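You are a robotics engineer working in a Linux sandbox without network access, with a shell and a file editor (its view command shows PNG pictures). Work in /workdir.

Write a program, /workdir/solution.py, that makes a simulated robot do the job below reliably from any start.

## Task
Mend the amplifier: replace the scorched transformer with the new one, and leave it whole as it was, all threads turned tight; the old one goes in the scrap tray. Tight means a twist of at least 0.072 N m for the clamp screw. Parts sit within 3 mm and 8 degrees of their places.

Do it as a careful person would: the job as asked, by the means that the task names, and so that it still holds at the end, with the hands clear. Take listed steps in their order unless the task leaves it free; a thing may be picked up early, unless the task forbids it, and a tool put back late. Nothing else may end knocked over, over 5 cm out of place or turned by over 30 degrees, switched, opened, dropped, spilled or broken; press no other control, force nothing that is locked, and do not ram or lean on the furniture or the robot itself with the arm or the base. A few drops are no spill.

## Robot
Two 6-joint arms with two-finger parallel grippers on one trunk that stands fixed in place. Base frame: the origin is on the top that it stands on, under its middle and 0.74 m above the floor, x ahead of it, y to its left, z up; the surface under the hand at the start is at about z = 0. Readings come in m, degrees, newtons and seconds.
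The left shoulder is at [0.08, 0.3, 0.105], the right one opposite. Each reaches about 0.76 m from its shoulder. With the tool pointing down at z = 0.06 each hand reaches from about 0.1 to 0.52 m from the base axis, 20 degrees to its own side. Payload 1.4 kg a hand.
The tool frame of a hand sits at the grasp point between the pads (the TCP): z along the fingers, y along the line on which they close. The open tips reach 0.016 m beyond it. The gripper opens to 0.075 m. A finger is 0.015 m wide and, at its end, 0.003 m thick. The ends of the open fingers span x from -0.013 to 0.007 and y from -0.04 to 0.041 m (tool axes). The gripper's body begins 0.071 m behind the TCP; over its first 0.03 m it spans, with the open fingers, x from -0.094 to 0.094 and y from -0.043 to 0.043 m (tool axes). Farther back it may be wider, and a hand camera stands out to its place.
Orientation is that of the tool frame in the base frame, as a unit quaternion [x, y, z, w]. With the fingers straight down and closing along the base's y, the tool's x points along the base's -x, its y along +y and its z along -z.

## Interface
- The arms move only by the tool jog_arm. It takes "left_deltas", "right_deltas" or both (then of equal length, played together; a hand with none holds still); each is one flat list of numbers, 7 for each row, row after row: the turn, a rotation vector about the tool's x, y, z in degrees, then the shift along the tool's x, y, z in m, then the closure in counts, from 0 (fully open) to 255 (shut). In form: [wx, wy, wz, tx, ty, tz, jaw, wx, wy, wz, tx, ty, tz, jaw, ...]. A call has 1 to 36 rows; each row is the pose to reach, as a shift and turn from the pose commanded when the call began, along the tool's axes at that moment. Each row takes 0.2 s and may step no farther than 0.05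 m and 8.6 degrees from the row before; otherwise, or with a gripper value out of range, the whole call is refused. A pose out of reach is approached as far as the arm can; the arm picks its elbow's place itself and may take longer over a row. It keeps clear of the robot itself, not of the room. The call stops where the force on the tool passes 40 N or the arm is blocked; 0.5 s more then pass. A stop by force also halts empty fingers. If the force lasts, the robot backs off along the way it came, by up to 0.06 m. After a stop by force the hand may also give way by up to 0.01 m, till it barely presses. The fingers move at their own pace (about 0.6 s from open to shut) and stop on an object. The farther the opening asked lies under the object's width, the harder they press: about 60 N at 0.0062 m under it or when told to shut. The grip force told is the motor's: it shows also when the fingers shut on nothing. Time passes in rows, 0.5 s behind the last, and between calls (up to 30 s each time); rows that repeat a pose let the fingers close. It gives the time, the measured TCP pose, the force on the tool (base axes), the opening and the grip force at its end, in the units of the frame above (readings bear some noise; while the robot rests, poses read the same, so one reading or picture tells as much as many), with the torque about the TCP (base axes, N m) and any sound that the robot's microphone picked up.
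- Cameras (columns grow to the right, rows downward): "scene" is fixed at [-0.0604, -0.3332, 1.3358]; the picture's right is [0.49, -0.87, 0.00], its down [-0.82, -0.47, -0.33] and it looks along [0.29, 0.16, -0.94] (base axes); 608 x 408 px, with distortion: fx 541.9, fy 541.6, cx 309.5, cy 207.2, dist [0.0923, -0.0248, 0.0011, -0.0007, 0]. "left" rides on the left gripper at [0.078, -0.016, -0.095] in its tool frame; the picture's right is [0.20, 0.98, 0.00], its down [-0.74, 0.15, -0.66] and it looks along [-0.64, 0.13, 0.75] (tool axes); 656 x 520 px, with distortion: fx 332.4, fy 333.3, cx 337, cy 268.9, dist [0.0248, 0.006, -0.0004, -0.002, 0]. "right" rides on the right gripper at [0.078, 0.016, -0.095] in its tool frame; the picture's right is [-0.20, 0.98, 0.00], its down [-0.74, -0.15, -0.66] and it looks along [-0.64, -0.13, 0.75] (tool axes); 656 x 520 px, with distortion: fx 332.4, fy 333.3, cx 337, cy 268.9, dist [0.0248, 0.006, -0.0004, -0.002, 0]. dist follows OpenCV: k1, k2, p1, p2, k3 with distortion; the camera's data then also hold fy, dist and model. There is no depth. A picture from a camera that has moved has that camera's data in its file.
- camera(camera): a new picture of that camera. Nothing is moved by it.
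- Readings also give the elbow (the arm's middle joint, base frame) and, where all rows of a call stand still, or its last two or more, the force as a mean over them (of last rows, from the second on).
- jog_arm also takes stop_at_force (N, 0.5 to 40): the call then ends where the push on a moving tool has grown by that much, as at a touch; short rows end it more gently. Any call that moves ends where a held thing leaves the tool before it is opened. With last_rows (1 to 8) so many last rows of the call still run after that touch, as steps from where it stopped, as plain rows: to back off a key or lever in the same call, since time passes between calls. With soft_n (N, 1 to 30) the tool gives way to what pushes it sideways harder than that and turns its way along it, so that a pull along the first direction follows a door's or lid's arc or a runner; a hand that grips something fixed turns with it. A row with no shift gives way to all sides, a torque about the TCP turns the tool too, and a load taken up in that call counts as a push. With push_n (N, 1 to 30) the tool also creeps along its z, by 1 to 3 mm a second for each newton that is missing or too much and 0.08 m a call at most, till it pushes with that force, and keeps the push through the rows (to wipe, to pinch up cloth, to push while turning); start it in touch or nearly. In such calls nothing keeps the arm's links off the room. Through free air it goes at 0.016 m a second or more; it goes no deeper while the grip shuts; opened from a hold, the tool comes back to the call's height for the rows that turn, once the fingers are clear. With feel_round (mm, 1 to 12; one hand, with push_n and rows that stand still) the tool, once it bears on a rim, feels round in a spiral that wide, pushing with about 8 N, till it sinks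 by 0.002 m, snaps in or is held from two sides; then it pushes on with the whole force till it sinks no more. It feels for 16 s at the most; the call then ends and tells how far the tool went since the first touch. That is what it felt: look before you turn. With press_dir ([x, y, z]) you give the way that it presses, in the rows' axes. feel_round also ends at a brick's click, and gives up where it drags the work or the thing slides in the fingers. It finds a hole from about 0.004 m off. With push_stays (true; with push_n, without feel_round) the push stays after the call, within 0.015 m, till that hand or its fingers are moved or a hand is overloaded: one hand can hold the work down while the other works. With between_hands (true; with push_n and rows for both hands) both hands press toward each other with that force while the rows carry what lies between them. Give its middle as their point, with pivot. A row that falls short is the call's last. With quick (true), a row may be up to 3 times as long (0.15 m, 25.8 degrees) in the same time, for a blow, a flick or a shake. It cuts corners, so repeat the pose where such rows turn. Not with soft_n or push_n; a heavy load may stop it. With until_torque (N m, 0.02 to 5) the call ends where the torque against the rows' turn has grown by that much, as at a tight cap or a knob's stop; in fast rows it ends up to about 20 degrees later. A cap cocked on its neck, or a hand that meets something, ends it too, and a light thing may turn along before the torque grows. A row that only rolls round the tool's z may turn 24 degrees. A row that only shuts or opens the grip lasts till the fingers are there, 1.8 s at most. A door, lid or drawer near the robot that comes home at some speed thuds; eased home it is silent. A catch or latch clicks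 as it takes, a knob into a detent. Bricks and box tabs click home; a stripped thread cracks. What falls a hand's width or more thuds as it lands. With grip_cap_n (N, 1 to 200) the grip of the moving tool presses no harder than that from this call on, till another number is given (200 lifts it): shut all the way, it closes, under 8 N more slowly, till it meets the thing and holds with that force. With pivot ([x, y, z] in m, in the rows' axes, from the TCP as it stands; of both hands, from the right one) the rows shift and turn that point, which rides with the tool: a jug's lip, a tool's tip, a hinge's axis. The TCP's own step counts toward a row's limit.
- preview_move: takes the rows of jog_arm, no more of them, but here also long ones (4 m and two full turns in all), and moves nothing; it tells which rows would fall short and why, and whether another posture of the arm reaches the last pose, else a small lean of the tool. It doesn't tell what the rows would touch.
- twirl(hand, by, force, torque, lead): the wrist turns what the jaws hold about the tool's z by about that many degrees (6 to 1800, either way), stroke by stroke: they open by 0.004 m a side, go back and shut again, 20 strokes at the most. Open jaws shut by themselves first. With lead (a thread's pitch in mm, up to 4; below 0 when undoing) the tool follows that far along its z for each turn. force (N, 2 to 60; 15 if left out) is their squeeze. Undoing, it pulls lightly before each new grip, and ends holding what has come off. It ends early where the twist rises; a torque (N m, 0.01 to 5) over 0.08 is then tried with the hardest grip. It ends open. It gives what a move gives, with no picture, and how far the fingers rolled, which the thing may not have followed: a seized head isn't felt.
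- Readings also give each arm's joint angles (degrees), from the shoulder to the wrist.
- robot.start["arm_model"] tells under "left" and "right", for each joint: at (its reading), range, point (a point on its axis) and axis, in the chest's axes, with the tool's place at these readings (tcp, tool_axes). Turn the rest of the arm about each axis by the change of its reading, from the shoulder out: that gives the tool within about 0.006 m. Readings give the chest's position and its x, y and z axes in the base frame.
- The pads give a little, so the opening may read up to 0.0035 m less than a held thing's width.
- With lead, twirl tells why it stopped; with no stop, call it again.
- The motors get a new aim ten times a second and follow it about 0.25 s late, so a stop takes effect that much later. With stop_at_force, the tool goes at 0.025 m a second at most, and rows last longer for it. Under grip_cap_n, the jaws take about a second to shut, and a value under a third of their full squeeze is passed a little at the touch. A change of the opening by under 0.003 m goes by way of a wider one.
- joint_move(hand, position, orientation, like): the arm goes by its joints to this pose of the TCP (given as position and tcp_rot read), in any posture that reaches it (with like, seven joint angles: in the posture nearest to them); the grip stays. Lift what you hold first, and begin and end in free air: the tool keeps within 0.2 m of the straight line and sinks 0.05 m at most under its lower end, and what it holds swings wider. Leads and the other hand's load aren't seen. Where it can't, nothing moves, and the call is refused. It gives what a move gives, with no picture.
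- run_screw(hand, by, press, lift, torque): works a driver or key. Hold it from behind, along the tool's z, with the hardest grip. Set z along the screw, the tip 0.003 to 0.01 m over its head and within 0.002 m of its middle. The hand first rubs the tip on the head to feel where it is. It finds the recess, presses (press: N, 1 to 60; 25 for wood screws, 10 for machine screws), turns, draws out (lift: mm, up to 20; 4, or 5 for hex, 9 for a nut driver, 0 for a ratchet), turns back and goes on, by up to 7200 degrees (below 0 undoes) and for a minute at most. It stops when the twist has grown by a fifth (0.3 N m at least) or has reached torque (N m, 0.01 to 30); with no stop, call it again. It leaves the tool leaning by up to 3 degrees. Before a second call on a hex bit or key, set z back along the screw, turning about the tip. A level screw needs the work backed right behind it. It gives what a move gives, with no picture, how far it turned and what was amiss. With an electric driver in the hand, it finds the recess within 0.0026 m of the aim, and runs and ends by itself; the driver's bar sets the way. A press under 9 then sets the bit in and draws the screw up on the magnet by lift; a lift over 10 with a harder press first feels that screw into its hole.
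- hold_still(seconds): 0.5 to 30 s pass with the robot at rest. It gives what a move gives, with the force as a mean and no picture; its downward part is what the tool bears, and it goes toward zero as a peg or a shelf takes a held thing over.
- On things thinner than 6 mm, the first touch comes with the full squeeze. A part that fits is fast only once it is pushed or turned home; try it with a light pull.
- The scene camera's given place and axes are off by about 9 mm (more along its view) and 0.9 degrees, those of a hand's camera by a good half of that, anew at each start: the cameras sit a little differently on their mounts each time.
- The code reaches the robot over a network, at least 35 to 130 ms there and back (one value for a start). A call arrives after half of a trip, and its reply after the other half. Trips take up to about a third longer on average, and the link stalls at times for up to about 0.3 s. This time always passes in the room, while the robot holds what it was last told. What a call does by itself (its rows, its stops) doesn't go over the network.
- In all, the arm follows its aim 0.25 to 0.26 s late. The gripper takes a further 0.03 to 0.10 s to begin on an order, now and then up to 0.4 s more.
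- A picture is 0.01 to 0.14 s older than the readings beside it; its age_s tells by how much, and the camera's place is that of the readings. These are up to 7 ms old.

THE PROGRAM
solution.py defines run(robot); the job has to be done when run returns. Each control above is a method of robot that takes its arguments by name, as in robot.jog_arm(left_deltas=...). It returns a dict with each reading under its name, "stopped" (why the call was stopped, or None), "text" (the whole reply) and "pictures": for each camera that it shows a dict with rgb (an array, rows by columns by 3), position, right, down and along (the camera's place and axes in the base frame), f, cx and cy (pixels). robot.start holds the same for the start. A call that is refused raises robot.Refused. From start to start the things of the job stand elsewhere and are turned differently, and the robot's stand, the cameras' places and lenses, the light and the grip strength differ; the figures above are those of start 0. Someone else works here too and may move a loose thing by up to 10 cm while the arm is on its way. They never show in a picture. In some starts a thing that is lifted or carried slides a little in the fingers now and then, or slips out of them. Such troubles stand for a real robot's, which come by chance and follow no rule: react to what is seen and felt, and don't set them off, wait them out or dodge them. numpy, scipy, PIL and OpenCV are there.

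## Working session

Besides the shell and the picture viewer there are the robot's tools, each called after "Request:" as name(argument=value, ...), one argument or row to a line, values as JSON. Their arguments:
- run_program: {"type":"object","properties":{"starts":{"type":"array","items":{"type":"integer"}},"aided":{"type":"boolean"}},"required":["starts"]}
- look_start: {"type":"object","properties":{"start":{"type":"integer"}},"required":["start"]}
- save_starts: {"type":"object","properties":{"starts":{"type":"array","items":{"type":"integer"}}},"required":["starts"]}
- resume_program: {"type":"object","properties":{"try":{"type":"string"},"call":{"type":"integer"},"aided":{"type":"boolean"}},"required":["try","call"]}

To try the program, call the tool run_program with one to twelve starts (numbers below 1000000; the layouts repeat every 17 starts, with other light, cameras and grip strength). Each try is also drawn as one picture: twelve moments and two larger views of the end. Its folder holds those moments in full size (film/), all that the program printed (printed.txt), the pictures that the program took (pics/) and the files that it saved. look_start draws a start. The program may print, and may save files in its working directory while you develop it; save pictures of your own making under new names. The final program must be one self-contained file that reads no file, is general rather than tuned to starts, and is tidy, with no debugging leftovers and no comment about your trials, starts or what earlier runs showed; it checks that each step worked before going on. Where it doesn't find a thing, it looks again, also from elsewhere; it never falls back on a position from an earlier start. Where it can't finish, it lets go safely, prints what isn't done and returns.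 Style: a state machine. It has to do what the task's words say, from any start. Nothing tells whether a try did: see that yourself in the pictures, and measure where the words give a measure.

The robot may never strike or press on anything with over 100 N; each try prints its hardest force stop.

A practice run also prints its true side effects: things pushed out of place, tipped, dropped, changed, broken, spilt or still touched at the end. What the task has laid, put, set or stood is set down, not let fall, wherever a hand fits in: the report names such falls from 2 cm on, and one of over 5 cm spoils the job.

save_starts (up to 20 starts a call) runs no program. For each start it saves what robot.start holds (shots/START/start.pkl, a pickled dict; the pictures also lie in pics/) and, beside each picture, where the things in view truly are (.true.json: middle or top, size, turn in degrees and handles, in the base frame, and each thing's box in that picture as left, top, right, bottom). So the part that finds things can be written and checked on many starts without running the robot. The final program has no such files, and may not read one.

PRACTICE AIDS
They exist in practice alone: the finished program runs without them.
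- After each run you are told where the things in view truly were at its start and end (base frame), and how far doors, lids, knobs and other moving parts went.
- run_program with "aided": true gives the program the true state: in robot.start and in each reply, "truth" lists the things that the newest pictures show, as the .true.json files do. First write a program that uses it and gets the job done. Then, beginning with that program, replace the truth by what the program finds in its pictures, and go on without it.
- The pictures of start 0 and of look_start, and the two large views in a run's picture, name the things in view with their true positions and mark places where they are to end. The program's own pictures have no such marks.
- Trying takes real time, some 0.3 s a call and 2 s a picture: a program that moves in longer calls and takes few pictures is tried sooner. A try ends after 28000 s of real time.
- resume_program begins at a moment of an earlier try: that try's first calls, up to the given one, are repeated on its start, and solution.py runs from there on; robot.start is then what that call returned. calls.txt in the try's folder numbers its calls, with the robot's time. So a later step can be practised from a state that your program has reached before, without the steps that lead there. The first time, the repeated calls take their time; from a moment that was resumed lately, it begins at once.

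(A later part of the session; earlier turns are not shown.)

View /workdir/view/a.png

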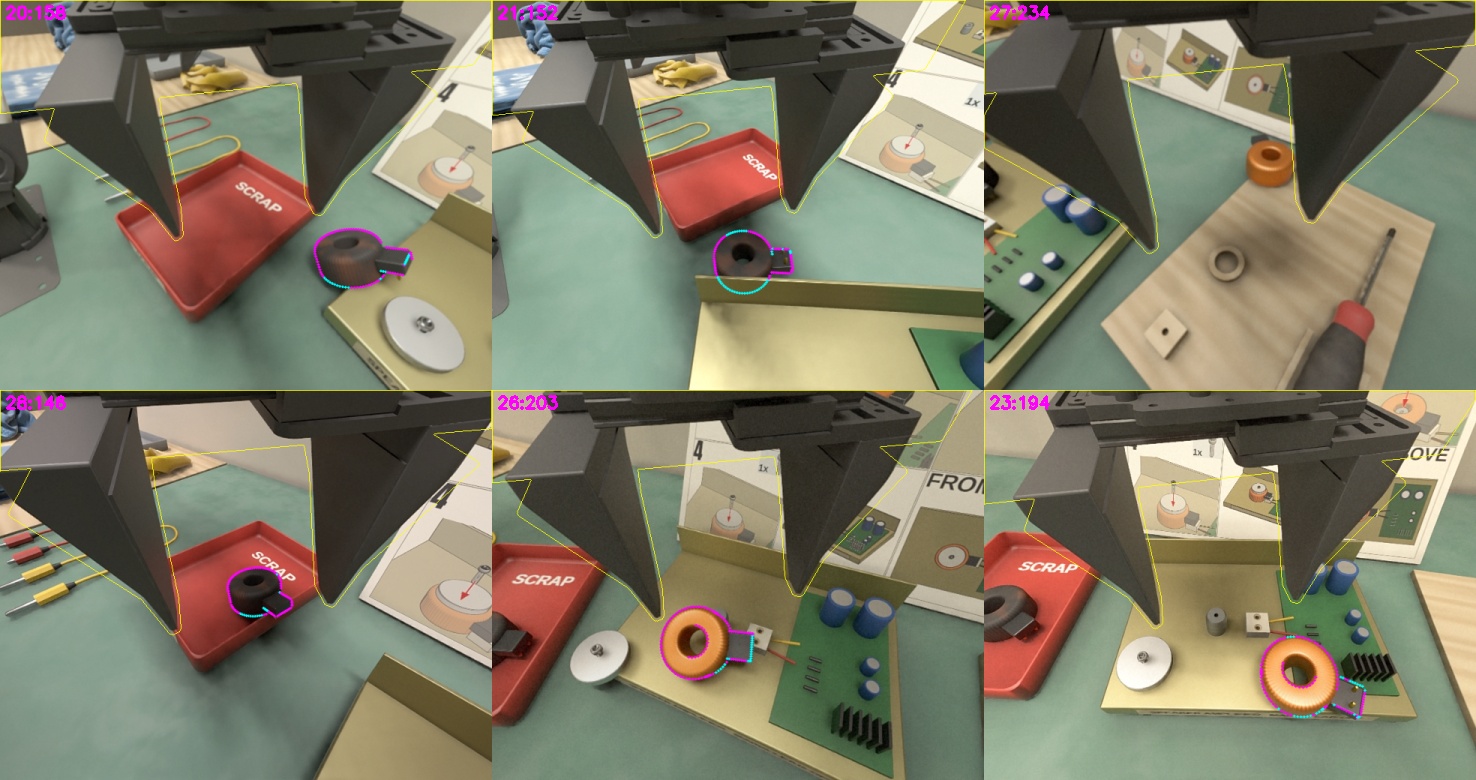

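```bash
cd /workdir && ls && wc -l core.py shapes.py things.py arm.py job.py exp.py && cat mk && cat exp.py
```

```text
arm.py
bak
core.py
devlib.py
dv.py
ed.py
ev
exp.py
explib.py
job.py
log.txt
m115.png
m2.py
mk
mont.py
old
pics
rp.py
runs
s1.py
s2.py
s3.py
s4.py
s5.py
s6.py
s7.py
sec
shapes.py
shots
solution.py
start0
t1.py
t10.py
t11.py
t12.py
t13.py
t14.py
t2.py
t20.py
t21.py
t22.py
t3.py
t4.py
t5.py
t6.py
t7.py
t8.py
t9.py
things.py
view
  299 core.py
  141 shapes.py
  229 things.py
  196 arm.py
  495 job.py
   17 exp.py
 1377 total
cat core.py shapes.py things.py arm.py job.py devlib.py exp.py > solution.py
def run(robot):
    job = Job(Spy(robot)); rng = np.random.default_rng(int(abs(robot.start['right_position'][0] * 1e4 + np.asarray(robot.start['pictures']['scene']['rgb']).sum())))
    todo = {job.old: rng.uniform(.15, .9), job.new: rng.uniform(.1, .85)}
    inner = Arm.play_rows
    def play_rows(self, aims, **options):
        part = job.held
        if part in todo and len(aims) > 8 and np.linalg.norm((aims[-1].p - self.read.p)[:2]) > .08:
            share = todo.pop(part); k = max(1, int(share * (min(len(aims), 36) - 2)) - 1); rows = []
            for i, aim in enumerate(aims[:36]):
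                step = self.read.inv @ aim; rows += [*np.degrees(rotvec(step.R)), *step.p, self.jaw if i < k else 0]
            self.note(self.robot.jog_arm(right_deltas=[float(v) for v in rows])); self.open(FULL_OPENING)
            log('DROP', part.name, round(share, 2)); raise Trouble('dropped')
        return inner(self, aims, **options)
    Arm.play_rows = play_rows
    def tighten(self): return State.DONE
    Job.tighten = tighten
    job.run()
```

```bash
cd /workdir && cat core.py shapes.py
```

```text
"""Replace the amplifier's scorched transformer, with the right arm and its hand camera.

The fingers undo the clamp screw, lay the clamp disc aside with the screw still in it, swap the
transformers, put the disc back and turn the screw tight. Everything is found by laying its outline
on the edges in a picture; the amplifier also serves as the gauge for the arm's own errors.
"""

from contextlib import suppress
from copy import copy
from enum import Enum
from functools import partial

import cv2
import numpy as np
from scipy.spatial.transform import Rotation

MM = 1e-3
DEG = np.pi / 180
UP = np.array([0.0, 0.0, 1.0])


# --------------------------------------------------------------------------- geometry

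def rot(vector):
    return cv2.Rodrigues(np.asarray(vector, float))[0]


def rotvec(matrix):
    return Rotation.from_matrix(matrix).as_rotvec()


def unit(vector):
    return vector / (np.linalg.norm(vector, axis=-1, keepdims=True) + 1e-12)


def wrap(angle):
    return (angle + np.pi) % (2 * np.pi) - np.pi


class Pose:
    """A rigid placement: position p and rotation matrix R."""

    def __init__(self, p=(0, 0, 0), R=np.eye(3)):
        self.p, self.R = np.array(p, float), np.array(R, float)

    def __matmul__(self, other):
        return Pose(self.p + self.R @ other.p, self.R @ other.R)

    def __call__(self, points):
        return np.asarray(points, float) @ self.R.T + self.p

    @property
    def inv(self):
        return Pose(-self.R.T @ self.p, self.R.T)

    @property
    def yaw(self):
        return np.arctan2(self.R[1, 0] - self.R[0, 1], self.R[0, 0] + self.R[1, 1])

    @property
    def tilt(self):
        return np.arccos(np.clip(self.R[2, 2], -1, 1))

    def nudged(self, step):
        """Shifted by step[:3] and turned about its own origin by step[3:], in the outer axes."""
        return Pose(self.p + step[:3], rot(step[3:]) @ self.R)

    def raised(self, height):
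        return Pose(self.p + height * UP, self.R)

    def minus(self, other):
        """The step that nudges `other` onto this pose."""
        return np.r_[self.p - other.p, rotvec(self.R @ other.R.T)]


def level(position, yaw=0.0):
    return Pose(position, rot(yaw * UP))


def hand_down(position, heading, lean=0.0):
    """Fingers down and the camera looking toward `heading`; `lean` swings the fingers that way."""
    return Pose(position, rot(heading * UP) @ rot([0, -lean, 0]) @ np.diag([-1.0, 1.0, -1.0]))


def heading_of(hand):
    return np.arctan2(-hand.R[0, 1], hand.R[1, 1])


def helix(radius, top, bottom):
    """Points that wind three times round the vertical on their way down, and begin and end on it."""
    step = np.arange(1, 29)
    radii = radius * np.clip(np.minimum(step, 26 - step) / 2, 0, 1)
    return np.c_[radii * np.cos(step * np.pi / 4), radii * np.sin(step * np.pi / 4), np.linspace(top, bottom, 28)]


class Kinematics:
    """The six turning joints of an arm, from the robot's own description of them."""

    def __init__(self, start, hand):
        model = start["arm_model"][hand]
        chest = Pose(start["chest position"], np.array(start["chest axes"]).T)
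        self.joints = [i for i, (low, high) in enumerate(model["range"]) if high > low]
        self.zero = np.radians(model["at"])[self.joints]
        self.limits = np.radians(model["range"])[self.joints]
        self.points = chest(model["point"])[self.joints]
        self.axes = unit(np.array(model["axis"])[self.joints] @ chest.R.T)
        self.tool = chest @ Pose(model["tcp"], Rotation.from_matrix(np.array(model["tool_axes"]).T).as_matrix())

    def forward(self, q, jacobian=False):
        link, axes, points = Pose(), [], []
        for axis, point, angle in zip(self.axes, self.points, q - self.zero):
            axes.append(link.R @ axis)
            points.append(link(point))
            turn = rot(axis * angle)
            link = link @ Pose(point - turn @ point, turn)
        tool = link @ self.tool
        if jacobian:
            return tool, np.hstack([np.cross(axes, tool.p - np.array(points)), axes]).T
        return tool

    def bearing(self, point):
        return np.arctan2(*(np.asarray(point)[:2] - self.points[0, :2])[::-1])

    def nearest(self, goal, q):
        """Joint angles near `q` that bring the tool as close to a pose as it gets, and what is left over."""
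        for _ in range(30):
            tool, J = self.forward(q, True)
            error = goal.minus(tool)
            if np.abs(error).max() < 1e-5:
                break
            step = np.linalg.solve(J.T @ J + (1e-5 + 0.1 * error @ error) * np.eye(6), J.T @ error)
            q = q + step * min(1, 0.5 / np.abs(step).max())
        return q, np.abs(error).max()

    def inverse(self, goal):
        """Joint angles for a pose, in the elbow-up posture; None if there are none."""
        q, bearing = self.zero.copy(), self.bearing(goal.p)
        q[0] += bearing * self.axes[0, 2]
        q[5] += wrap(heading_of(goal) - bearing) * self.axes[5, 2]
        q, left_over = self.nearest(goal, q)
        return q if left_over < 1e-4 else None

    def room(self, q):
        """How far the nearest joint is from its stop; below zero where the pose is out of reach."""
        return -np.pi if q is None else min((q - self.limits[:, 0]).min(), (self.limits[:, 1] - q).min())


# --------------------------------------------------------------------------- edge fitting

class Picture:
    """A camera picture with its lens."""

    def __init__(self, data):
        self.rgb = np.asarray(data["rgb"])
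        self.smooth = cv2.GaussianBlur(self.rgb.astype(np.float32), (0, 0), 0.8)
        self.size = np.array(self.rgb.shape[1::-1])
        self.focus = np.array([data["f"], data.get("fy", data["f"])], float)
        self.centre = np.array([data["cx"], data["cy"]], float)
        self.dist = np.array(data.get("dist", np.zeros(5)), float)
        axes = np.array([data["right"], data["down"], data["along"]]).T
        self.camera = Pose(data["position"], Rotation.from_matrix(axes).as_matrix())
        self.hidden = np.zeros(self.rgb.shape[:2], np.uint8)

    def project(self, points):
        """Pixels of points given in the camera's frame."""
        depth = np.maximum(points[..., 2], 0.005)
        x, y = np.clip(points[..., 0] / depth, -2, 2), np.clip(points[..., 1] / depth, -2, 2)
        k1, k2, p1, p2, k3 = self.dist
        r2 = np.minimum(x * x + y * y, 2)
        gain = 1 + r2 * (k1 + r2 * (k2 + r2 * k3))
        bent = [x * gain + 2 * p1 * x * y + p2 * (r2 + 2 * x * x), y * gain + p1 * (r2 + 2 * y * y) + 2 * p2 * x * y]
        return np.stack(bent, -1) * self.focus + self.centre

    def sample(self, pixels, image=None):
        image, pixels = self.smooth if image is None else image, pixels.astype(np.float32)
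        return cv2.remap(image, pixels[..., 0], pixels[..., 1], cv2.INTER_LINEAR, borderMode=cv2.BORDER_REPLICATE)

    def shows(self, pixels):
        """Which pixels lie inside the picture and are not hidden."""
        column, row = np.moveaxis(np.clip(np.rint(pixels), 0, self.size - 1).astype(int), -1, 0)
        return ((pixels > 3) & (pixels < self.size - 4)).all(-1) & (self.hidden[row, column] == 0)

    def hide(self, points, margin=7):
        """Leave out of all fits what the convex hull of these points (camera's frame) covers."""
        hull = cv2.convexHull(np.rint(self.project(points)).astype(np.int32))
        cv2.fillConvexPoly(self.hidden, hull, 1)
        cv2.polylines(self.hidden, [hull], True, 1, margin)

    def without(self, hulls):
        """A copy in which these hulls (base frame) are hidden too."""
        other = copy(self)
        other.hidden = self.hidden.copy()
        for points in map(self.camera.inv, hulls):
            if points[:, 2].min() > 0.02:
                other.hide(points)
        return other


def edge_cue(change, other_change=(0, 0, 0), by_colour=False):
    """What marks an edge: either of two changes of log colour, from its inside to its outside.

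    With `by_colour` the edge is located along the first change alone, so that shadows don't shift it.
    """
    return np.r_[change, other_change, by_colour]


class Outline:
    """Points along the edges that a thing shows to an eye, in the thing's own frame.

    Each row holds a point, the edge's direction, the outward direction and the edge's cue.
    """

    def __init__(self, eye):
        self.eye = eye
        self.rows = np.zeros((0, 16))

    def add(self, points, tangents, outward, cue, rounding=0.0):
        points, tangents, outward = np.broadcast_arrays(points, tangents, outward)
        cue = np.tile(cue, (len(points), 1))
        across = unit(np.cross(tangents, points - self.eye))
        across *= np.sign((across * outward).sum(1))[:, None]
        self.rows = np.vstack([self.rows, np.hstack([points + rounding * across, tangents, across, cue])])

    def line(self, a, b, outward, cue, count, rounding=0.0):
        a, b = np.array(a, float), np.array(b, float)
        share = (np.arange(count)[:, None] + 0.5) / count
        self.add(a + share * (b - a), unit(b - a), outward, cue, rounding)

    def circle(self, centre, radius, cue, count, rounding=0.0, keep=None):
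        angle = np.arange(count) * 2 * np.pi / count
        spokes = np.c_[np.cos(angle), np.sin(angle), np.zeros(count)]
        if keep is not None:
            spokes = spokes[keep(spokes)]
        self.add(centre + radius * spokes, np.cross(UP, spokes), spokes, cue, rounding)

    def scaled(self, factor):
        self.rows[:, :3] *= factor
        return self


def find_edges(picture, rows, pose, reach):
    """Search across each outline point for its edge. Gives pixels, normals, which were found and which show."""
    points = pose(rows[:, :3])
    pixels = picture.project(points)
    along = unit(picture.project(points + 1e-4 * rows[:, 3:6] @ pose.R.T) - pixels)
    normals = along[:, ::-1] * [-1, 1]
    normals *= np.sign(((picture.project(points + 1e-4 * rows[:, 6:9] @ pose.R.T) - pixels) * normals).sum(1))[:, None]
    steps = np.arange(-reach - 3, reach + 4.0)
    path = pixels[:, None] + steps[:, None] * normals[:, None]
    profile = sum(picture.sample(path + k * along[:, None]) for k in (-1.5, 0, 1.5)) / 3
    change, cues = profile[:, 2:] - profile[:, :-2], rows[:, 9:15].reshape(-1, 2, 3)
    slope = np.where(rows[:, 15:] > 0, 2 * (change * unit(cues[:, :1])).sum(2), np.linalg.norm(change, axis=2))
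    logs = np.log(profile + 10)
    matches = (logs[:, 6:] - logs[:, :-6]) @ cues.swapaxes(1, 2)
    match, sense = matches.max(2), np.where(rows[:, 15:] > 0, np.sign(matches[..., 0]), 1)
    before, here, after = sense * slope[:, 1:-3], sense * slope[:, 2:-2], sense * slope[:, 3:-1]
    usable = (here >= before) & (here >= after) & (here > 6) & (match > 0.5) & picture.shows(path[:, 3:-3])
    score = usable * np.sqrt(np.abs(here)) * np.minimum(match, 2) * np.exp(-0.5 * (steps[3:-3] / reach) ** 2)
    best = np.arange(len(rows)), score.argmax(1)
    bend = np.minimum(before[best] - 2 * here[best] + after[best], -1e-6)
    offset = steps[3:-3][best[1]] + np.clip(0.5 * (before[best] - after[best]) / bend, -1, 1)
    seen = (points[:, 2] > 0.02) & picture.shows(pixels)
    return pixels + offset[:, None] * normals, normals, seen & (score[best] > 0), seen


class Fit:
    """The pose of a thing that best lays its outline on the edges in a picture.

    `doubt` holds how far (three shifts, three turns) the guess may be off, and `reaches` how many pixels
    away the edges are looked for, round by round.
    """

    def __init__(self, picture, shape, guess, doubt, reaches):
        pose, prior = guess, np.diag(1 / np.square(doubt))
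        for reach in reaches:
            rows = shape(pose.inv(picture.camera.p)).rows
            hits, normals, found, seen = find_edges(picture, rows, picture.camera.inv @ pose, reach)
            for sweep in range(5):
                misses, J = self._misses(picture, pose, rows[found, :3], hits[found], normals[found])
                weights = 1 / (1 + (misses / (0.5 * reach * 0.85 ** sweep)) ** 2) ** 2
                self.information = J.T @ (J * weights[:, None])
                pull = J.T @ (weights * misses) + prior @ pose.minus(guess)
                pose = pose.nudged(-np.linalg.solve(self.information + prior, pull))
        self.pose, self.shown = pose, seen.sum()
        self.hits = int((np.abs(misses) < 1.2).sum())
        self.share = self.hits / max(self.shown, 1)

    @staticmethod
    def _misses(picture, pose, points, hits, normals):
        """How many pixels each point lies off its edge, and how that changes with the pose."""
        arms = points @ pose.R.T
        shifted = picture.camera.inv(arms + pose.p + 1e-6 * np.vstack([np.zeros(3), np.eye(3)])[:, None])
        misses = ((picture.project(shifted) - hits) * normals).sum(2)
        gradient = (misses[1:] - misses[0]).T * 1e6
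        return misses[0], np.hstack([gradient, np.cross(arms, gradient)])


def spread(shift, turn):
    return np.r_[np.full(3, shift), np.full(3, turn)]


# --------------------------------------------------------------------------- what things look like

TO_BRIGHTER = edge_cue((2.2, 2.2, 2.2))
TO_BLUE = edge_cue((-3.3, 0, 3.3))
FROM_BRASS = edge_cue((-10, 10, 0), (1.5, -1.5, 0), by_colour=True)
FROM_YELLOW = edge_cue((0, -4, 4), by_colour=True)
BOARD_TO_BRASS = edge_cue((5, -5, 0))
FROM_PALE = edge_cue((0, 0, -3.3), (0, 4, -4))
FROM_RED = edge_cue((-5, 5, 0), by_colour=True)
FROM_PLUG = edge_cue((3, 3, 0), (-3, 7.6, -4))
FROM_SCORCHED = edge_cue((3, 3, 0), (4, -4, 0))

# A finger's silhouette in the hand camera: from the far edge round the tip to the back.
# Tool axes, with y counted outward from the gripping face.
FINGER_CORNERS = MM * np.array([
    [[-43.68, 2.08, -27.22], [-5.83, -0.26, 14.29], [5.5, 0.17, 15.56],
     [6.6, 2.67, 15.64], [6.37, 7.63, -11.23], [6.43, 18.51, -37.44]],
    [[-44.06, 1.39, -26.9], [-9.03, -0.7, 11.86], [4.72, -0.34, 16.66],
     [6.15, 2.22, 16.18], [6.27, 7.12, -11.57], [6.15, 18.12, -37.65]]])
FINGER_ROOT = MM * np.array([[-72, 0, -52], [-72, 32, -52], [8, 26, -52], [8, 0, -52]])
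PALM = MM * np.array([[x, y, z] for x in (-90, 8) for y in (-70, 70) for z in (-62, -100)])
HAND_BODY = MM * np.array([[x, y, -71] for x in (-94, 94) for y in (-43, 43)] + [[-72, -69, -52], [-72, 69, -52]])
CAMERA_BODY = MM * np.array([[x, y, -72] for x in range(55, 106, 10) for y in range(-10, 41, 10)])
TIP = 17.1 * MM

# The amplifier's frame: origin on the bench under the post, x toward the socket, y toward the wall.
POST_SEEN_AT = (0.1, 0.6)
DECK = 22 * MM
DISC_TOP = 60 * MM
DISC_ON_DECK = 36 * MM
AMPLIFIER_BOXES = MM * np.array([[[-95, -77, 0], [165, 93, 22]], [[-95, 85, 0], [165, 96, 62]],
                                 [[90, -25, 0], [150, 66, 60]], [[-11, -11, 0], [52, 11, 43]]])

# A transformer's frame: origin in the middle of its underside, x toward its plug.
PLUG = np.array([[26, -9.7, 13.3], [46.6, 9.7, 21.0]])

# The tray's frame: origin on the bench under its middle.
TRAY = np.array([[-75.0, -100.0, 0.0], [75.0, 100.0, 30.0]])
TRAY_FLOOR = 4 * MM


def finger_corners(opening, corners=FINGER_CORNERS):
    return [finger * [1, side, 1] + [0, side * opening / 2, 0] for finger, side in zip(corners, (-1, 1))]


def finger_outline(eye, opening):
    outline = Outline(eye)
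    for corners in finger_corners(opening):
        for a, b, count in zip(corners, corners[1:], (24, 6, 2, 14, 20)):
            across = np.cross(b - a, a - eye)
            outward = across * np.sign(across @ (a - corners.mean(0)))
            outline.line(a + 0.1 * (b - a), b - 0.1 * (b - a), outward, TO_BRIGHTER, count)
    return outline


def amplifier_outline(eye):
    """The edges of the deck, the wall, the circuit board, the socket and the capacitors' tops."""
    outline = Outline(eye / MM)
    x, y = outline.eye[:2]
    if x > -90:
        outline.line([-93.1, -72, 20.7], [-93.1, 86, 20.7], [-1, 0, 1], FROM_BRASS, 40, 1.76)
    if x < 160:
        outline.line([163.1, -72, 20.7], [163.1, 86, 20.7], [1, 0, 1], FROM_BRASS, 40, 1.76)
    if y > -72:
        outline.line([-90, -75.2, 20.7], [160, -75.2, 20.7], [0, -1, 1], FROM_BRASS, 60, 1.76)
    if y < -82:
        outline.line([-90, -75.2, 2], [160, -75.2, 2], [0, -1, -1], FROM_BRASS, 40, 1.4)
    if y < 80:
        outline.line([-90, 91.4, 61.6], [160, 91.4, 61.6], [0, 1, 1], FROM_YELLOW, 60, 1.31)
        outline.line([-93.5, 91.4, 28], [-93.5, 91.4, 58], [-1, 0, 0], FROM_YELLOW, 8, 1.48)
        outline.line([163.5, 91.4, 28], [163.5, 91.4, 58], [1, 0, 0], FROM_YELLOW, 8, 1.48)
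    for a, b, outward, count in (([70, -60], [70, 76], [-1, 0], 40), ([155, -60], [155, 76], [1, 0], 40),
                                 ([72, -62], [153, -62], [0, -1], 26), ([72, 78], [153, 78], [0, 1], 26)):
        height = 22.8 if (outline.eye[:2] - a) @ outward > 0 else 26.1
        outline.line([*a, height], [*b, height], [*outward, 0], BOARD_TO_BRASS, count)
    for a, b, outward in (([29.9, -9], [29.9, 9], [-1, 0]), ([52.2, -9], [52.2, 9], [1, 0]),
                          ([32, -11.1], [50, -11.1], [0, -1]), ([32, 11.1], [50, 11.1], [0, 1])):
        outline.line([*a, 34.1], [*b, 34.1], [*outward, 0], FROM_PALE, 12)
    for centre, radius, count in (([103, 53, 58.8], 9.4, 20), ([135, 53, 58.8], 9.4, 20),
                                  ([137, 8, 40.6], 4.6, 12), ([137, -12, 40.6], 4.6, 12)):
        outline.circle(centre, radius, TO_BLUE, count)
    outline.rows[:, :2] -= POST_SEEN_AT
    return outline.scaled(MM)


def box_edges(low, high):
    """Each edge of a box: its ends and the normals of the two faces that meet there."""
    for along in range(3):
        for signs in ((-1, -1), (-1, 1), (1, -1), (1, 1)):
            normals = np.delete(np.eye(3), along, 0) * np.array(signs)[:, None]
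            middle = (low + high) / 2 + normals.sum(0) * (high - low) / 2
            half = np.eye(3)[along] * (high - low) / 2
            yield middle - half, middle + half, normals


def tray_outline(eye):
    outline = Outline(eye / MM)
    for a, b, normals in box_edges(*TRAY):
        if a[2] == b[2] and np.prod(normals @ (outline.eye - a)) < 0:
            outline.line(a + 0.06 * (b - a), b - 0.06 * (b - a), normals.sum(0), FROM_RED, 36)
    return outline.scaled(MM)


def transformer_outline(eye, scorched):
    outline = Outline(eye / MM)
    eye, cue, radius = outline.eye, FROM_SCORCHED if scorched else FROM_RED, 29.2
    toward_eye = unit(eye * [1, 1, 0])
    for height, rounding, side in ((23.2, 6.8, 1), (5, 5, -1)):
        outline.circle([0, 0, height], radius - rounding, cue, 72, rounding,
                       lambda spokes: side * (radius - spokes @ eye) * (eye[2] - height) > 0)
    for side in (-1, 1):
        spoke = rot(UP * side * np.arccos(min(1, radius / np.hypot(*eye[:2])))) @ toward_eye
        outline.line(radius * spoke + 5 * UP, radius * spoke + 23 * UP, spoke, cue, 6)
    if not scorched:
        outline.circle([0, 0, 29], 12.8, TO_BRIGHTER, 30, keep=lambda spokes: spokes @ toward_eye > -0.1)
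    ring_rows = len(outline.rows)
    for a, b, normals in box_edges(*PLUG):
        grazing = 0.3 * (normals[:, 2] == 0) * (a[2] == b[2])
        if np.prod(normals @ unit(eye - (a + b) / 2) - grazing) < 0:
            outline.line(a, b, normals.sum(0), FROM_PLUG, int(np.linalg.norm(b - a) / 1.7), 1.2)
    points = outline.rows[:, None, :3]
    sight = points + unit(eye - points) * np.arange(0, 70, 1.5)[:, None]
    in_plug = ((sight > PLUG[0] - 3) & (sight < PLUG[1] + 3)).all(2)
    in_ring = np.hypot(np.maximum(np.hypot(sight[..., 0], sight[..., 1]) - 22, 0),
                       np.maximum(np.abs(sight[..., 2] - 14) - 9, 0)) < 8.5
    outline.rows = outline.rows[~np.vstack([in_plug[:ring_rows], in_ring[ring_rows:]]).any(1)]
    return outline.scaled(MM)


def disc_outline(eye):
    """The clamp disc, whose frame has its origin in the middle of its top."""
    outline = Outline(eye / MM)
    outline.circle([0, 0, 0], 23.75, FROM_PALE, 64)
    return outline.scaled(MM)


def cylinder(radius, low, high):
    angles = np.arange(16) * np.pi / 8
    return MM * np.array([[radius * np.cos(a), radius * np.sin(a), z] for a in angles for z in (low, high)])
```

```bash
cd /workdir && cat things.py
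```

```text
# --------------------------------------------------------------------------- finding things

# Colours, as lower and upper bounds on log(red / green), log(blue / green) and log(green).
BRASS = (-0.08, -1.5, 3.8), (0.28, -0.4, 9)
BOARD_GREEN = (-1.5, -1.5, 0), (-0.3, -0.33, 9)
BLUE = (-2.0, 0.15, 0), (-0.15, 2.0, 9)
ORANGE = (0.42, -2.5, 0), (1.3, -0.55, 9)
RED = (0.3, -0.55, 0), (2.5, 0.25, 9)
BLACK = (-0.1, -0.45, 0), (0.7, 0.3, 4.45)
GREY = (-0.09, -0.22, 0), (0.24, 0.15, 9)
STEEL = (-0.1, -0.3, 4.5), (0.25, 0.15, 9)

CELL = 4 * MM
BENCH = np.stack(np.meshgrid(np.arange(0.04, 0.62, CELL), np.arange(-0.78, 0.4, CELL), [0.0]), -1)[:, :, 0]


def likeness(picture, colour, points):
    """How much of a colour, from 0 to 1, the picture shows at each point of a grid in space."""
    points = picture.camera.inv(points)
    pixels = picture.project(points)
    red, green, blue = np.moveaxis(np.log(picture.sample(pixels) + 5), -1, 0)
    values = np.dstack([red - green, blue - green, green])
    amount = np.clip(0.5 + np.minimum(values - colour[0], colour[1] - values).min(2) / 0.15, 0, 1)
    return amount * picture.shows(pixels) * (points[..., 2] > 0.02)


def most_hits(fits):
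    return max(fits, key=lambda fit: fit.hits, default=None)


class Patch:
    """A level patch of one colour on a thing: a rectangle with rounded corners, in millimetres."""

    def __init__(self, colour, centre, half_sides=(0, 0), rounding=0):
        self.colour, self.centre, self.half_sides, self.rounding = colour, np.array(centre), half_sides, rounding

    def kernel(self, yaw):
        """Weights that reward the colour on the patch and punish it in a band around."""
        reach = int((np.hypot(*(np.abs(self.centre[:2]) + self.half_sides)) + self.rounding + 16) * MM / CELL)
        steps = np.arange(-reach, reach + 1) * CELL / MM
        points = np.dstack(np.meshgrid(steps, steps)) @ rot(yaw * UP)[:2, :2] - self.centre[:2]
        distance = np.linalg.norm(np.maximum(np.abs(points) - self.half_sides, 0), axis=2) - self.rounding
        inside, band = distance <= 0, (distance > 3) & (distance < 16)
        return inside / inside.sum() - band / band.sum()


class Thing:
    """Something on the bench. `place` is where it was last seen; it is `lost` until it is seen again."""

    SPREAD = None           # how far a rough guess may be off
    NEARNESS = 1            # the share of that which is left when the thing is tracked
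    FEWEST_HITS = None      # how many points of the outline have to lie on edges
    LEAST_SHARE = None      # and what share they are of those that show
    TRUST = 0.7             # the share of those points that will do when the thing is tracked
    SURE_SHARE = 0.85       # from this share on, no second try is made
    REFIT_GAIN = 1.25       # by how much a second try has to outdo the first
    SYMMETRY = 360 * DEG    # the least turn after which it looks the same
    search_range = 1.0      # how far from its last place it is looked for

    def __init__(self, name, outline, patches, rest_height=0.0):
        self.name, self.outline, self.patches, self.rest_height = name, outline, patches, rest_height
        self.place, self.lost = None, False

    def believe(self, pose, eye):
        """Take this pose for its place, in whichever of its like turns is nearest to the former belief."""
        turns = round(wrap(self.place.yaw - pose.yaw) / self.SYMMETRY) if self.place else 0
        self.place = pose @ level((0, 0, 0), turns * self.SYMMETRY)

    def fit(self, picture, guess, reaches=(8, 5, 3, 3), nearness=1):
        return Fit(picture, self.outline, guess, self.SPREAD * nearness, reaches)

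    def widen(self, picture, guess):
        """Fit it from a rough guess."""
        return self.fit(picture, guess, (30, 20, 12, 8, 5, 3, 3))

    def refit(self, picture, guess):
        """Fit it from a rough guess that may be turned any way round."""
        return self.widen(picture, guess)

    def fits_around(self, picture, guess):
        return [self.refit(picture, guess)]

    def is_good(self, fit, fewest_hits):
        return fit.hits >= fewest_hits and fit.share >= self.LEAST_SHARE and fit.pose.p[2] > -0.02

    def trusted(self, fit):
        return fit if self.is_good(fit, self.TRUST * self.FEWEST_HITS) else None

    def track(self, picture, try_twice):
        """Fit it near where it should be. Unless that fit is a sure one, a second try may outdo it."""
        fit = self.fit(picture, self.place, nearness=self.NEARNESS)
        if try_twice and fit.share < self.SURE_SHARE:
            other = self.refit(picture, self.place)
            if other.hits > self.REFIT_GAIN * fit.hits:
                fit = other
        return self.trusted(fit)

    def search(self, picture):
        """Fit it anywhere on the bench that is seen steeply enough, trying the places where its colours show."""
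        views = [likeness(picture, patch.colour, BENCH + (self.rest_height + patch.centre[2] * MM) * UP)
                 for patch in self.patches]
        yaws = np.arange(0, 360, 8) * DEG
        scores = np.array([np.mean([cv2.filter2D(view, -1, patch.kernel(yaw), borderType=cv2.BORDER_CONSTANT)
                                    for view, patch in zip(views, self.patches)], 0) for yaw in yaws])
        scores *= unit(picture.camera.p - BENCH)[..., 2] > np.sin(22 * DEG)
        if self.place:
            scores *= np.linalg.norm((BENCH - self.place.p)[..., :2], axis=2) < self.search_range
        fits = []
        for _ in range(3):
            best, row, column = np.unravel_index(scores.argmax(), scores.shape)
            if scores[best, row, column] < 0.1:
                break
            fits += self.fits_around(picture, level(BENCH[row, column] + self.rest_height * UP, yaws[best]))
            scores[:, np.linalg.norm(BENCH - BENCH[row, column], axis=2) < 0.04] = 0
        return most_hits([fit for fit in fits if self.is_good(fit, self.FEWEST_HITS)])


class Part(Thing):
    """A thing that the hand takes. It has look-alikes, so it is first looked for near its last place."""

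    HELD_REACHES = None     # how far off its edges are looked for while it is held
    SLIDE_GAIN = None       # by what share another fit has to be better to show that it has slid
    search_range = 0.15
    width = opening = squeeze = grasp_height = grasp_slack = top = headings = best_heading = hull = None

    @property
    def depth(self):
        """How far the fingertips reach down past its top."""
        return self.top - self.grasp_height + TIP

    def track_held(self, picture, guess):
        """Fit it between the fingers: where it was, unless it fits clearly better where it may have slid to."""
        starts = [guess.raised(-slide) for slide in np.arange(-4 * MM, self.depth, 4 * MM)]
        slid = most_hits([method(picture, start) for start in starts for method in (self.fit, self.widen)])
        fit = self.fit(picture, guess, self.HELD_REACHES)
        return self.trusted(slid if slid.share > fit.share + self.SLIDE_GAIN else fit)

    def gap(self, points):
        """How far the nearest of these points is from its round body; a little closer will do on top."""
        x, y, z = self.place.inv(points).T
        return np.maximum(np.hypot(x, y) - self.width / 2, z - self.top + 3 * MM).min()

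    def sits_at(self, seat):
        miss = seat.inv @ self.place
        turn = miss.yaw - self.SYMMETRY * round(miss.yaw / self.SYMMETRY)
        return np.linalg.norm(miss.p) < 3 * MM and max(miss.tilt, abs(turn)) < 5 * DEG

    def grasps(self, best_lean):
        """Poses of the hand in the part's frame, each with how awkward it is."""
        return [(hand_down(self.grasp_height * UP, heading * DEG, lean * DEG),
                 0.1 * abs(wrap((heading - self.best_heading) * DEG)) + 0.01 * abs(lean - best_lean))
                for heading in self.headings for lean in (0, 7, 14, 21)]


class Transformer(Part):
    SPREAD = np.r_[np.full(3, 0.01), 6 * DEG, 6 * DEG, 15 * DEG]
    FEWEST_HITS, LEAST_SHARE, SURE_SHARE, REFIT_GAIN = 50, 0.62, 1, 1.02
    HELD_REACHES, SLIDE_GAIN = (3, 3, 3), 0.07
    width, opening, top, squeeze = 57.6 * MM, 74 * MM, 30 * MM, 40
    grasp_height, grasp_slack = 24 * MM, 2 * MM
    headings, best_heading = [*range(135, 226, 15), *range(-30, 31, 10)], 165
    hull = np.vstack([cylinder(29, 0, 30), MM * np.array([[47, y, z] for y in (-10, 10) for z in (5, 22)])])

    def __init__(self, name, scorched):
        patches = [Patch(BLACK if scorched else ORANGE, (0, 0, 20), rounding=29), Patch(GREY, (39, 0, 18), (7, 9))]
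        super().__init__(name, partial(transformer_outline, scorched=scorched), patches, 9 * MM)

    def refit(self, picture, guess):
        """The ring is fitted first, from several tilts; then the plug is tried wherever something is grey."""
        middle, lid = Pose(self.top / 2 * UP), MM * np.mgrid[34:47:3, -8:9:2, 21:22].reshape(3, -1).T
        rough = self.widen(picture, guess).pose @ middle
        rings = [self.fit(picture, level(rough.p, rough.yaw) @ Pose(R=rot([x * DEG, y * DEG, 0])) @ middle.inv)
                 for x, y in ((0, 0), (16, 0), (-16, 0), (0, 16), (0, -16))]
        turns = [most_hits(rings).pose @ level((0, 0, 0), turn * DEG) for turn in range(0, 360, 5)]
        grey = likeness(picture, GREY, np.array([turn(lid) for turn in turns])).mean(1)
        tries = [self.fit(picture, turns[index], (5, 3)) for index in np.flatnonzero(grey >= 0.5 * grey.max())]
        return self.fit(picture, most_hits(rings + tries).pose, (4, 3, 3))


class Disc(Part):
    SPREAD = spread(0.01, 2 * DEG)
    FEWEST_HITS, LEAST_SHARE, SYMMETRY = 32, 0.5, 1 * DEG
    HELD_REACHES, SLIDE_GAIN = (8, 5, 3, 3), 0.15
    width, opening, top, squeeze = 47 * MM, 63 * MM, 8 * MM, 50
    grasp_height, grasp_slack = TIP - 5.7 * MM, (2 * MM, 2 * MM, 1 * MM)
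    headings, best_heading = range(0, 360, 15), 135
    hull = cylinder(24, -14, 4)

    def __init__(self):
        super().__init__("clamp disc", disc_outline, [Patch(STEEL, (0, 0, 0), rounding=23)], 30 * MM)

    def believe(self, pose, eye):
        """Its rim tends to look too small, so near a height at which it rests it is taken to be at that height."""
        for height, below, above in ((DISC_ON_DECK, 6 * MM, 6 * MM), (DISC_TOP, 3 * MM, 1 * MM)):
            if -below < pose.p[2] - height < above and pose.tilt < 4 * DEG:
                pose = level(eye + (pose.p - eye) * (height - eye[2]) / (pose.p[2] - eye[2]), pose.yaw)
        super().believe(pose, eye)


class Amplifier(Thing):
    SPREAD, NEARNESS = spread(0.02, 3 * DEG), 0.15
    FEWEST_HITS, LEAST_SHARE = 64, 0.6

    def __init__(self):
        super().__init__("amplifier", amplifier_outline, [
            Patch(BRASS, (35, 8, 22), (130, 85)), Patch(BOARD_GREEN, (112, 8, 25), (42, 70)),
            Patch(BLUE, (119, 53, 55), (16, 0), 10)])

    def gap(self, points):
        """How far the nearest of these points is from it."""
        points = self.place.inv(points)
        return min(np.maximum(low - points, points - high).max(1).min() for low, high in AMPLIFIER_BOXES)


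class Tray(Thing):
    SPREAD = np.r_[0.03, 0.03, 0.003, 1.5 * DEG, 1.5 * DEG, 10 * DEG]
    FEWEST_HITS, LEAST_SHARE, TRUST, SYMMETRY = 50, 0.75, 0.5, 180 * DEG

    def __init__(self):
        super().__init__("scrap tray", tray_outline, [Patch(RED, (0, 0, 18), TRAY[1, :2])])

    def fits_around(self, picture, guess):
        """With part of it out of view, its long and short sides are easily mixed up."""
        tray = self.refit(picture, guess)
        offset = (TRAY[1, 1] - TRAY[1, 0]) * MM
        others = [tray.pose @ level((x, y, 0), 90 * DEG) for x in (-offset, offset) for y in (-offset, offset)]
        return [tray] + [self.refit(picture, level(other.p * [1, 1, 0], other.yaw)) for other in others]
```

```bash
cd /workdir && cat arm.py
```

```text
# --------------------------------------------------------------------------- the arm

FULL_OPENING = 0.075
SHUT = 255
PLAY = np.array([0.12, 0.02, 0.02, 0.04, 0.04, 0.04]) * DEG
SAG = np.array([0.0, -0.8, 0.8, -3.9, -3.0, 0.0]) * DEG
JOINT_PACE = np.array([4, 3, 3, 3, 4, 7]) * DEG
FINGERS_FROM_TCP = Pose(MM * np.array([0.4, 0.55, -2.5]))


class Trouble(Exception):
    """A step cannot go on as planned."""


def jaw_for(opening):
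    return float(np.clip(SHUT * (1 - opening / FULL_OPENING), 0, SHUT))


class Arm:
    """The working arm, with a running estimate of where its fingers truly are.

    The joints' readings are off by unknown amounts. A Kalman filter learns these from pictures of the
    amplifier. Its state: six joint offsets, six numbers of slack that fade as the arm moves on, and
    the amplifier's x, y and yaw.
    """

    SLACK = spread(0.7 * MM, 0.15 * DEG)

    def __init__(self, robot, hand):
        self.robot, self.hand = robot, hand
        self.kinematics = Kinematics(robot.start, hand)
        self.state = np.zeros(15)
        self.doubt = np.diag(np.r_[np.array([0.4, 0.7, 0.7, 1.5, 2.5, 3.0]) * DEG, self.SLACK, 1, 1, 1] ** 2)
        self.jaw, self.held_width, self.q, self.play = 0.0, 0.0, None, np.zeros(6)
        self.note(robot.start)
        self.mount = self.read.inv @ Picture(robot.start["pictures"][hand]).camera

    def note(self, reply):
        """Take in the readings of a reply."""
        self.read = Pose(reply[self.hand + "_position"], Rotation.from_quat(reply[self.hand + "_tcp_rot"]).as_matrix())
        self.opening, self.twist = reply[self.hand + "_width"], reply[self.hand + "_torque"][2]
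        angles = np.radians(reply[self.hand + "_joint angles"])[self.kinematics.joints]
        q = self.kinematics.nearest(self.read, angles)[0]
        if self.q is not None:
            self.play = np.clip(self.play - (q - self.q), -PLAY, PLAY)
            kept = np.ones(15)
            kept[6:12] = 0.95 * np.exp(-np.abs(q - self.q).max() / (25 * DEG))
            self.state *= kept
            self.doubt = self.doubt * np.outer(kept, kept)
            self.doubt[6:12, 6:12] += np.diag((1 - kept[6:12] ** 2) * self.SLACK ** 2)
        self.q = q

    def _sag(self, q):
        return SAG * self.kinematics.forward(q, True)[1][2]

    def _true(self, state):
        q = self.q + state[:6] + self.play
        return (self.kinematics.forward(q + self._sag(q)) @ FINGERS_FROM_TCP).nudged(state[6:12])

    @property
    def pose(self):
        """Where the fingers are believed to be."""
        return self._true(self.state)

    @property
    def gauge(self):
        """Where the amplifier is believed to be."""
        return level([*self.state[12:14], 0], self.state[14])

    def joints_for(self, goal):
        """The joint readings at which the fingers would truly be at this pose; None if there are none."""
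        q = self.kinematics.inverse(goal.nudged(-self.state[6:12]) @ FINGERS_FROM_TCP.inv)
        if q is None:
            return None
        q -= self.state[:6] + self._sag(q)
        return q - np.clip(self.play - (q - self.q), -PLAY, PLAY)

    def solve(self, goal):
        q = self.joints_for(goal)
        if q is None:
            raise Trouble("a pose is out of the arm's reach")
        return q

    def room(self, goal):
        return self.kinematics.room(self.joints_for(goal))

    def within_reach(self, goal, pivot=(0, 0, 0)):
        """This pose, with the fingers swung outward about a point of the hand as far as the arm's reach asks."""
        outward = rot(self.kinematics.bearing(goal.p) * UP) @ [0, -1, 0]
        for tilt in np.arange(37) * DEG:
            tilted = Pose(goal(pivot), rot(outward * tilt) @ goal.R) @ Pose(pivot).inv
            if self.room(tilted) > 3 * DEG:
                return tilted
        raise Trouble("a pose is out of the arm's reach")

    def play_rows(self, aims, **options):
        """Run through these poses, given as the readings to reach. Tells whether that was cut short."""
        for first in range(0, len(aims), 36):
            rows = []
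            for aim in aims[first:first + 36]:
                step = self.read.inv @ aim
                rows += [*np.degrees(rotvec(step.R)), *step.p, self.jaw]
            reply = self.robot.jog_arm(**{self.hand + "_deltas": [float(v) for v in rows]}, **options)
            self.note(reply)
            if self.opening < self.held_width - 8 * MM:
                self.open(FULL_OPENING)
                raise Trouble("the load has slipped out of the fingers")
            if reply["stopped"]:
                return True
        return False

    def move(self, goal, pace=0.02, rests=0, **options):
        """Go straight to a pose, by `pace` metres a row."""
        q = self.solve(goal)
        step = self.kinematics.forward(q).minus(self.read)
        count = int(max(np.linalg.norm(step[:3]) / pace, np.linalg.norm(step[3:]) / (7 * DEG),
                        *np.abs(q - self.q) / JOINT_PACE)) + 1
        shares = [*np.arange(1, count + 1) / count, *[1] * rests]
        self.play_rows([self.read.nudged(step * share) for share in shares], **options)

    def swing(self, goal):
        """Go to a pose by the joints, which keeps every row within their ranges."""
        q = self.solve(self.within_reach(goal))
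        fine = [self.kinematics.forward(self.q + share * (q - self.q)) for share in np.linspace(0, 1, 11)]
        steps = np.array([b.minus(a) for a, b in zip(fine, fine[1:])])
        count = int(max(*10 * np.linalg.norm(steps[:, :3], axis=1) / 0.03,
                        *10 * np.linalg.norm(steps[:, 3:], axis=1) / (7 * DEG), *np.abs(q - self.q) / JOINT_PACE)) + 1
        shares = [*np.arange(1, count + 1) / count, 1, 1]
        if self.play_rows([self.kinematics.forward(self.q + share * (q - self.q)) for share in shares]):
            raise Trouble("the arm was stopped on its way")

    def follow(self, goals, **options):
        """Run through these poses of the fingers, one to a row."""
        return self.play_rows([self.kinematics.forward(self.solve(goal)) for goal in goals], **options)

    def open(self, opening):
        self.jaw, self.held_width = jaw_for(opening), 0.0
        self.play_rows([self.read])

    def shut(self, force, width):
        """Shut the fingers, and tell whether they then hold something of this width."""
        self.jaw = SHUT
        self.play_rows([self.read], grip_cap_n=force)
        self.held_width = width if abs(self.opening - width) < 3.5 * MM else 0.0
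        return self.held_width > 0

    def take_picture(self):
        """A picture from the hand's camera, with the camera's believed pose."""
        picture = Picture(self.robot.camera(camera=self.hand)["pictures"][self.hand])
        picture.camera = self.pose @ self.mount
        return picture

    def hide_fingers(self, picture):
        to_camera = self.mount.inv
        for corners, root in zip(finger_corners(self.opening), finger_corners(self.opening, [FINGER_ROOT] * 2)):
            picture.hide(to_camera(corners[:5]))
            picture.hide(to_camera(np.vstack([corners[[0, 4, 5]], root])))
        picture.hide(to_camera(PALM))

    def find_mount(self, picture):
        """Measure how the camera sits on the hand from the outline of the open fingers."""
        picture.camera, to_camera = self.mount, self.mount.inv
        rows = finger_outline(self.mount.p, self.opening).rows
        pixels = picture.project(to_camera(rows[:, :3]))
        normals = unit(picture.project(to_camera(rows[:, :3] + 1e-4 * rows[:, 6:9])) - pixels)
        grid = MM * np.mgrid[-15:16, -15:16, -24:25:3].reshape(3, -1).T
        pixels = picture.project(to_camera(rows[:, :3]) + grid[:, None])
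        shade = np.log(cv2.GaussianBlur(picture.smooth.mean(2), (0, 0), 1.5) + 10)
        rise = picture.sample(pixels + 2 * normals, shade) - picture.sample(pixels - 2 * normals, shade)
        guess = Pose(self.mount.R @ grid[np.clip(rise, -0.15, 0.15).sum(1).argmax()])
        fit = Fit(picture, partial(finger_outline, opening=self.opening), guess, spread(0.03, 0.15 * DEG), (6, 4, 3, 3))
        if fit.share > 0.7:
            self.mount = fit.pose.inv @ self.mount
        return fit.share > 0.7

    def learn(self, picture, fit):
        """Update the filter with a fit of the amplifier in a picture just taken."""
        seen = picture.camera.inv @ fit.pose
        noise = np.linalg.inv(fit.information + np.eye(6)) + np.diag(spread(0.1 * MM, 0.03 * DEG) ** 2)

        def surprise(state):
            return (self._true(state) @ self.mount @ seen).minus(level([*state[12:14], 0], state[14]))

        if np.linalg.norm(surprise(self.state)[:2]) > 0.04 or abs(surprise(self.state)[5]) > 12 * DEG:
            self.state[12:] = *fit.pose.p[:2], fit.pose.yaw
            self.doubt[12:, 12:] += np.eye(3)
        miss = surprise(self.state)
        H = np.array([surprise(self.state + 1e-5 * axis) - miss for axis in np.eye(15)]).T * 1e5
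        if miss @ np.linalg.solve(H @ self.doubt @ H.T + noise, miss) > 60:
            self.doubt[6:, 6:] += np.diag(np.r_[4 * self.SLACK, 0.01, 0.01, 3 * DEG] ** 2)
        expected = H @ self.doubt @ H.T + noise
        gain = self.doubt @ H.T @ np.linalg.inv(expected)
        self.state -= gain @ miss
        self.doubt -= gain @ expected @ gain.T
```

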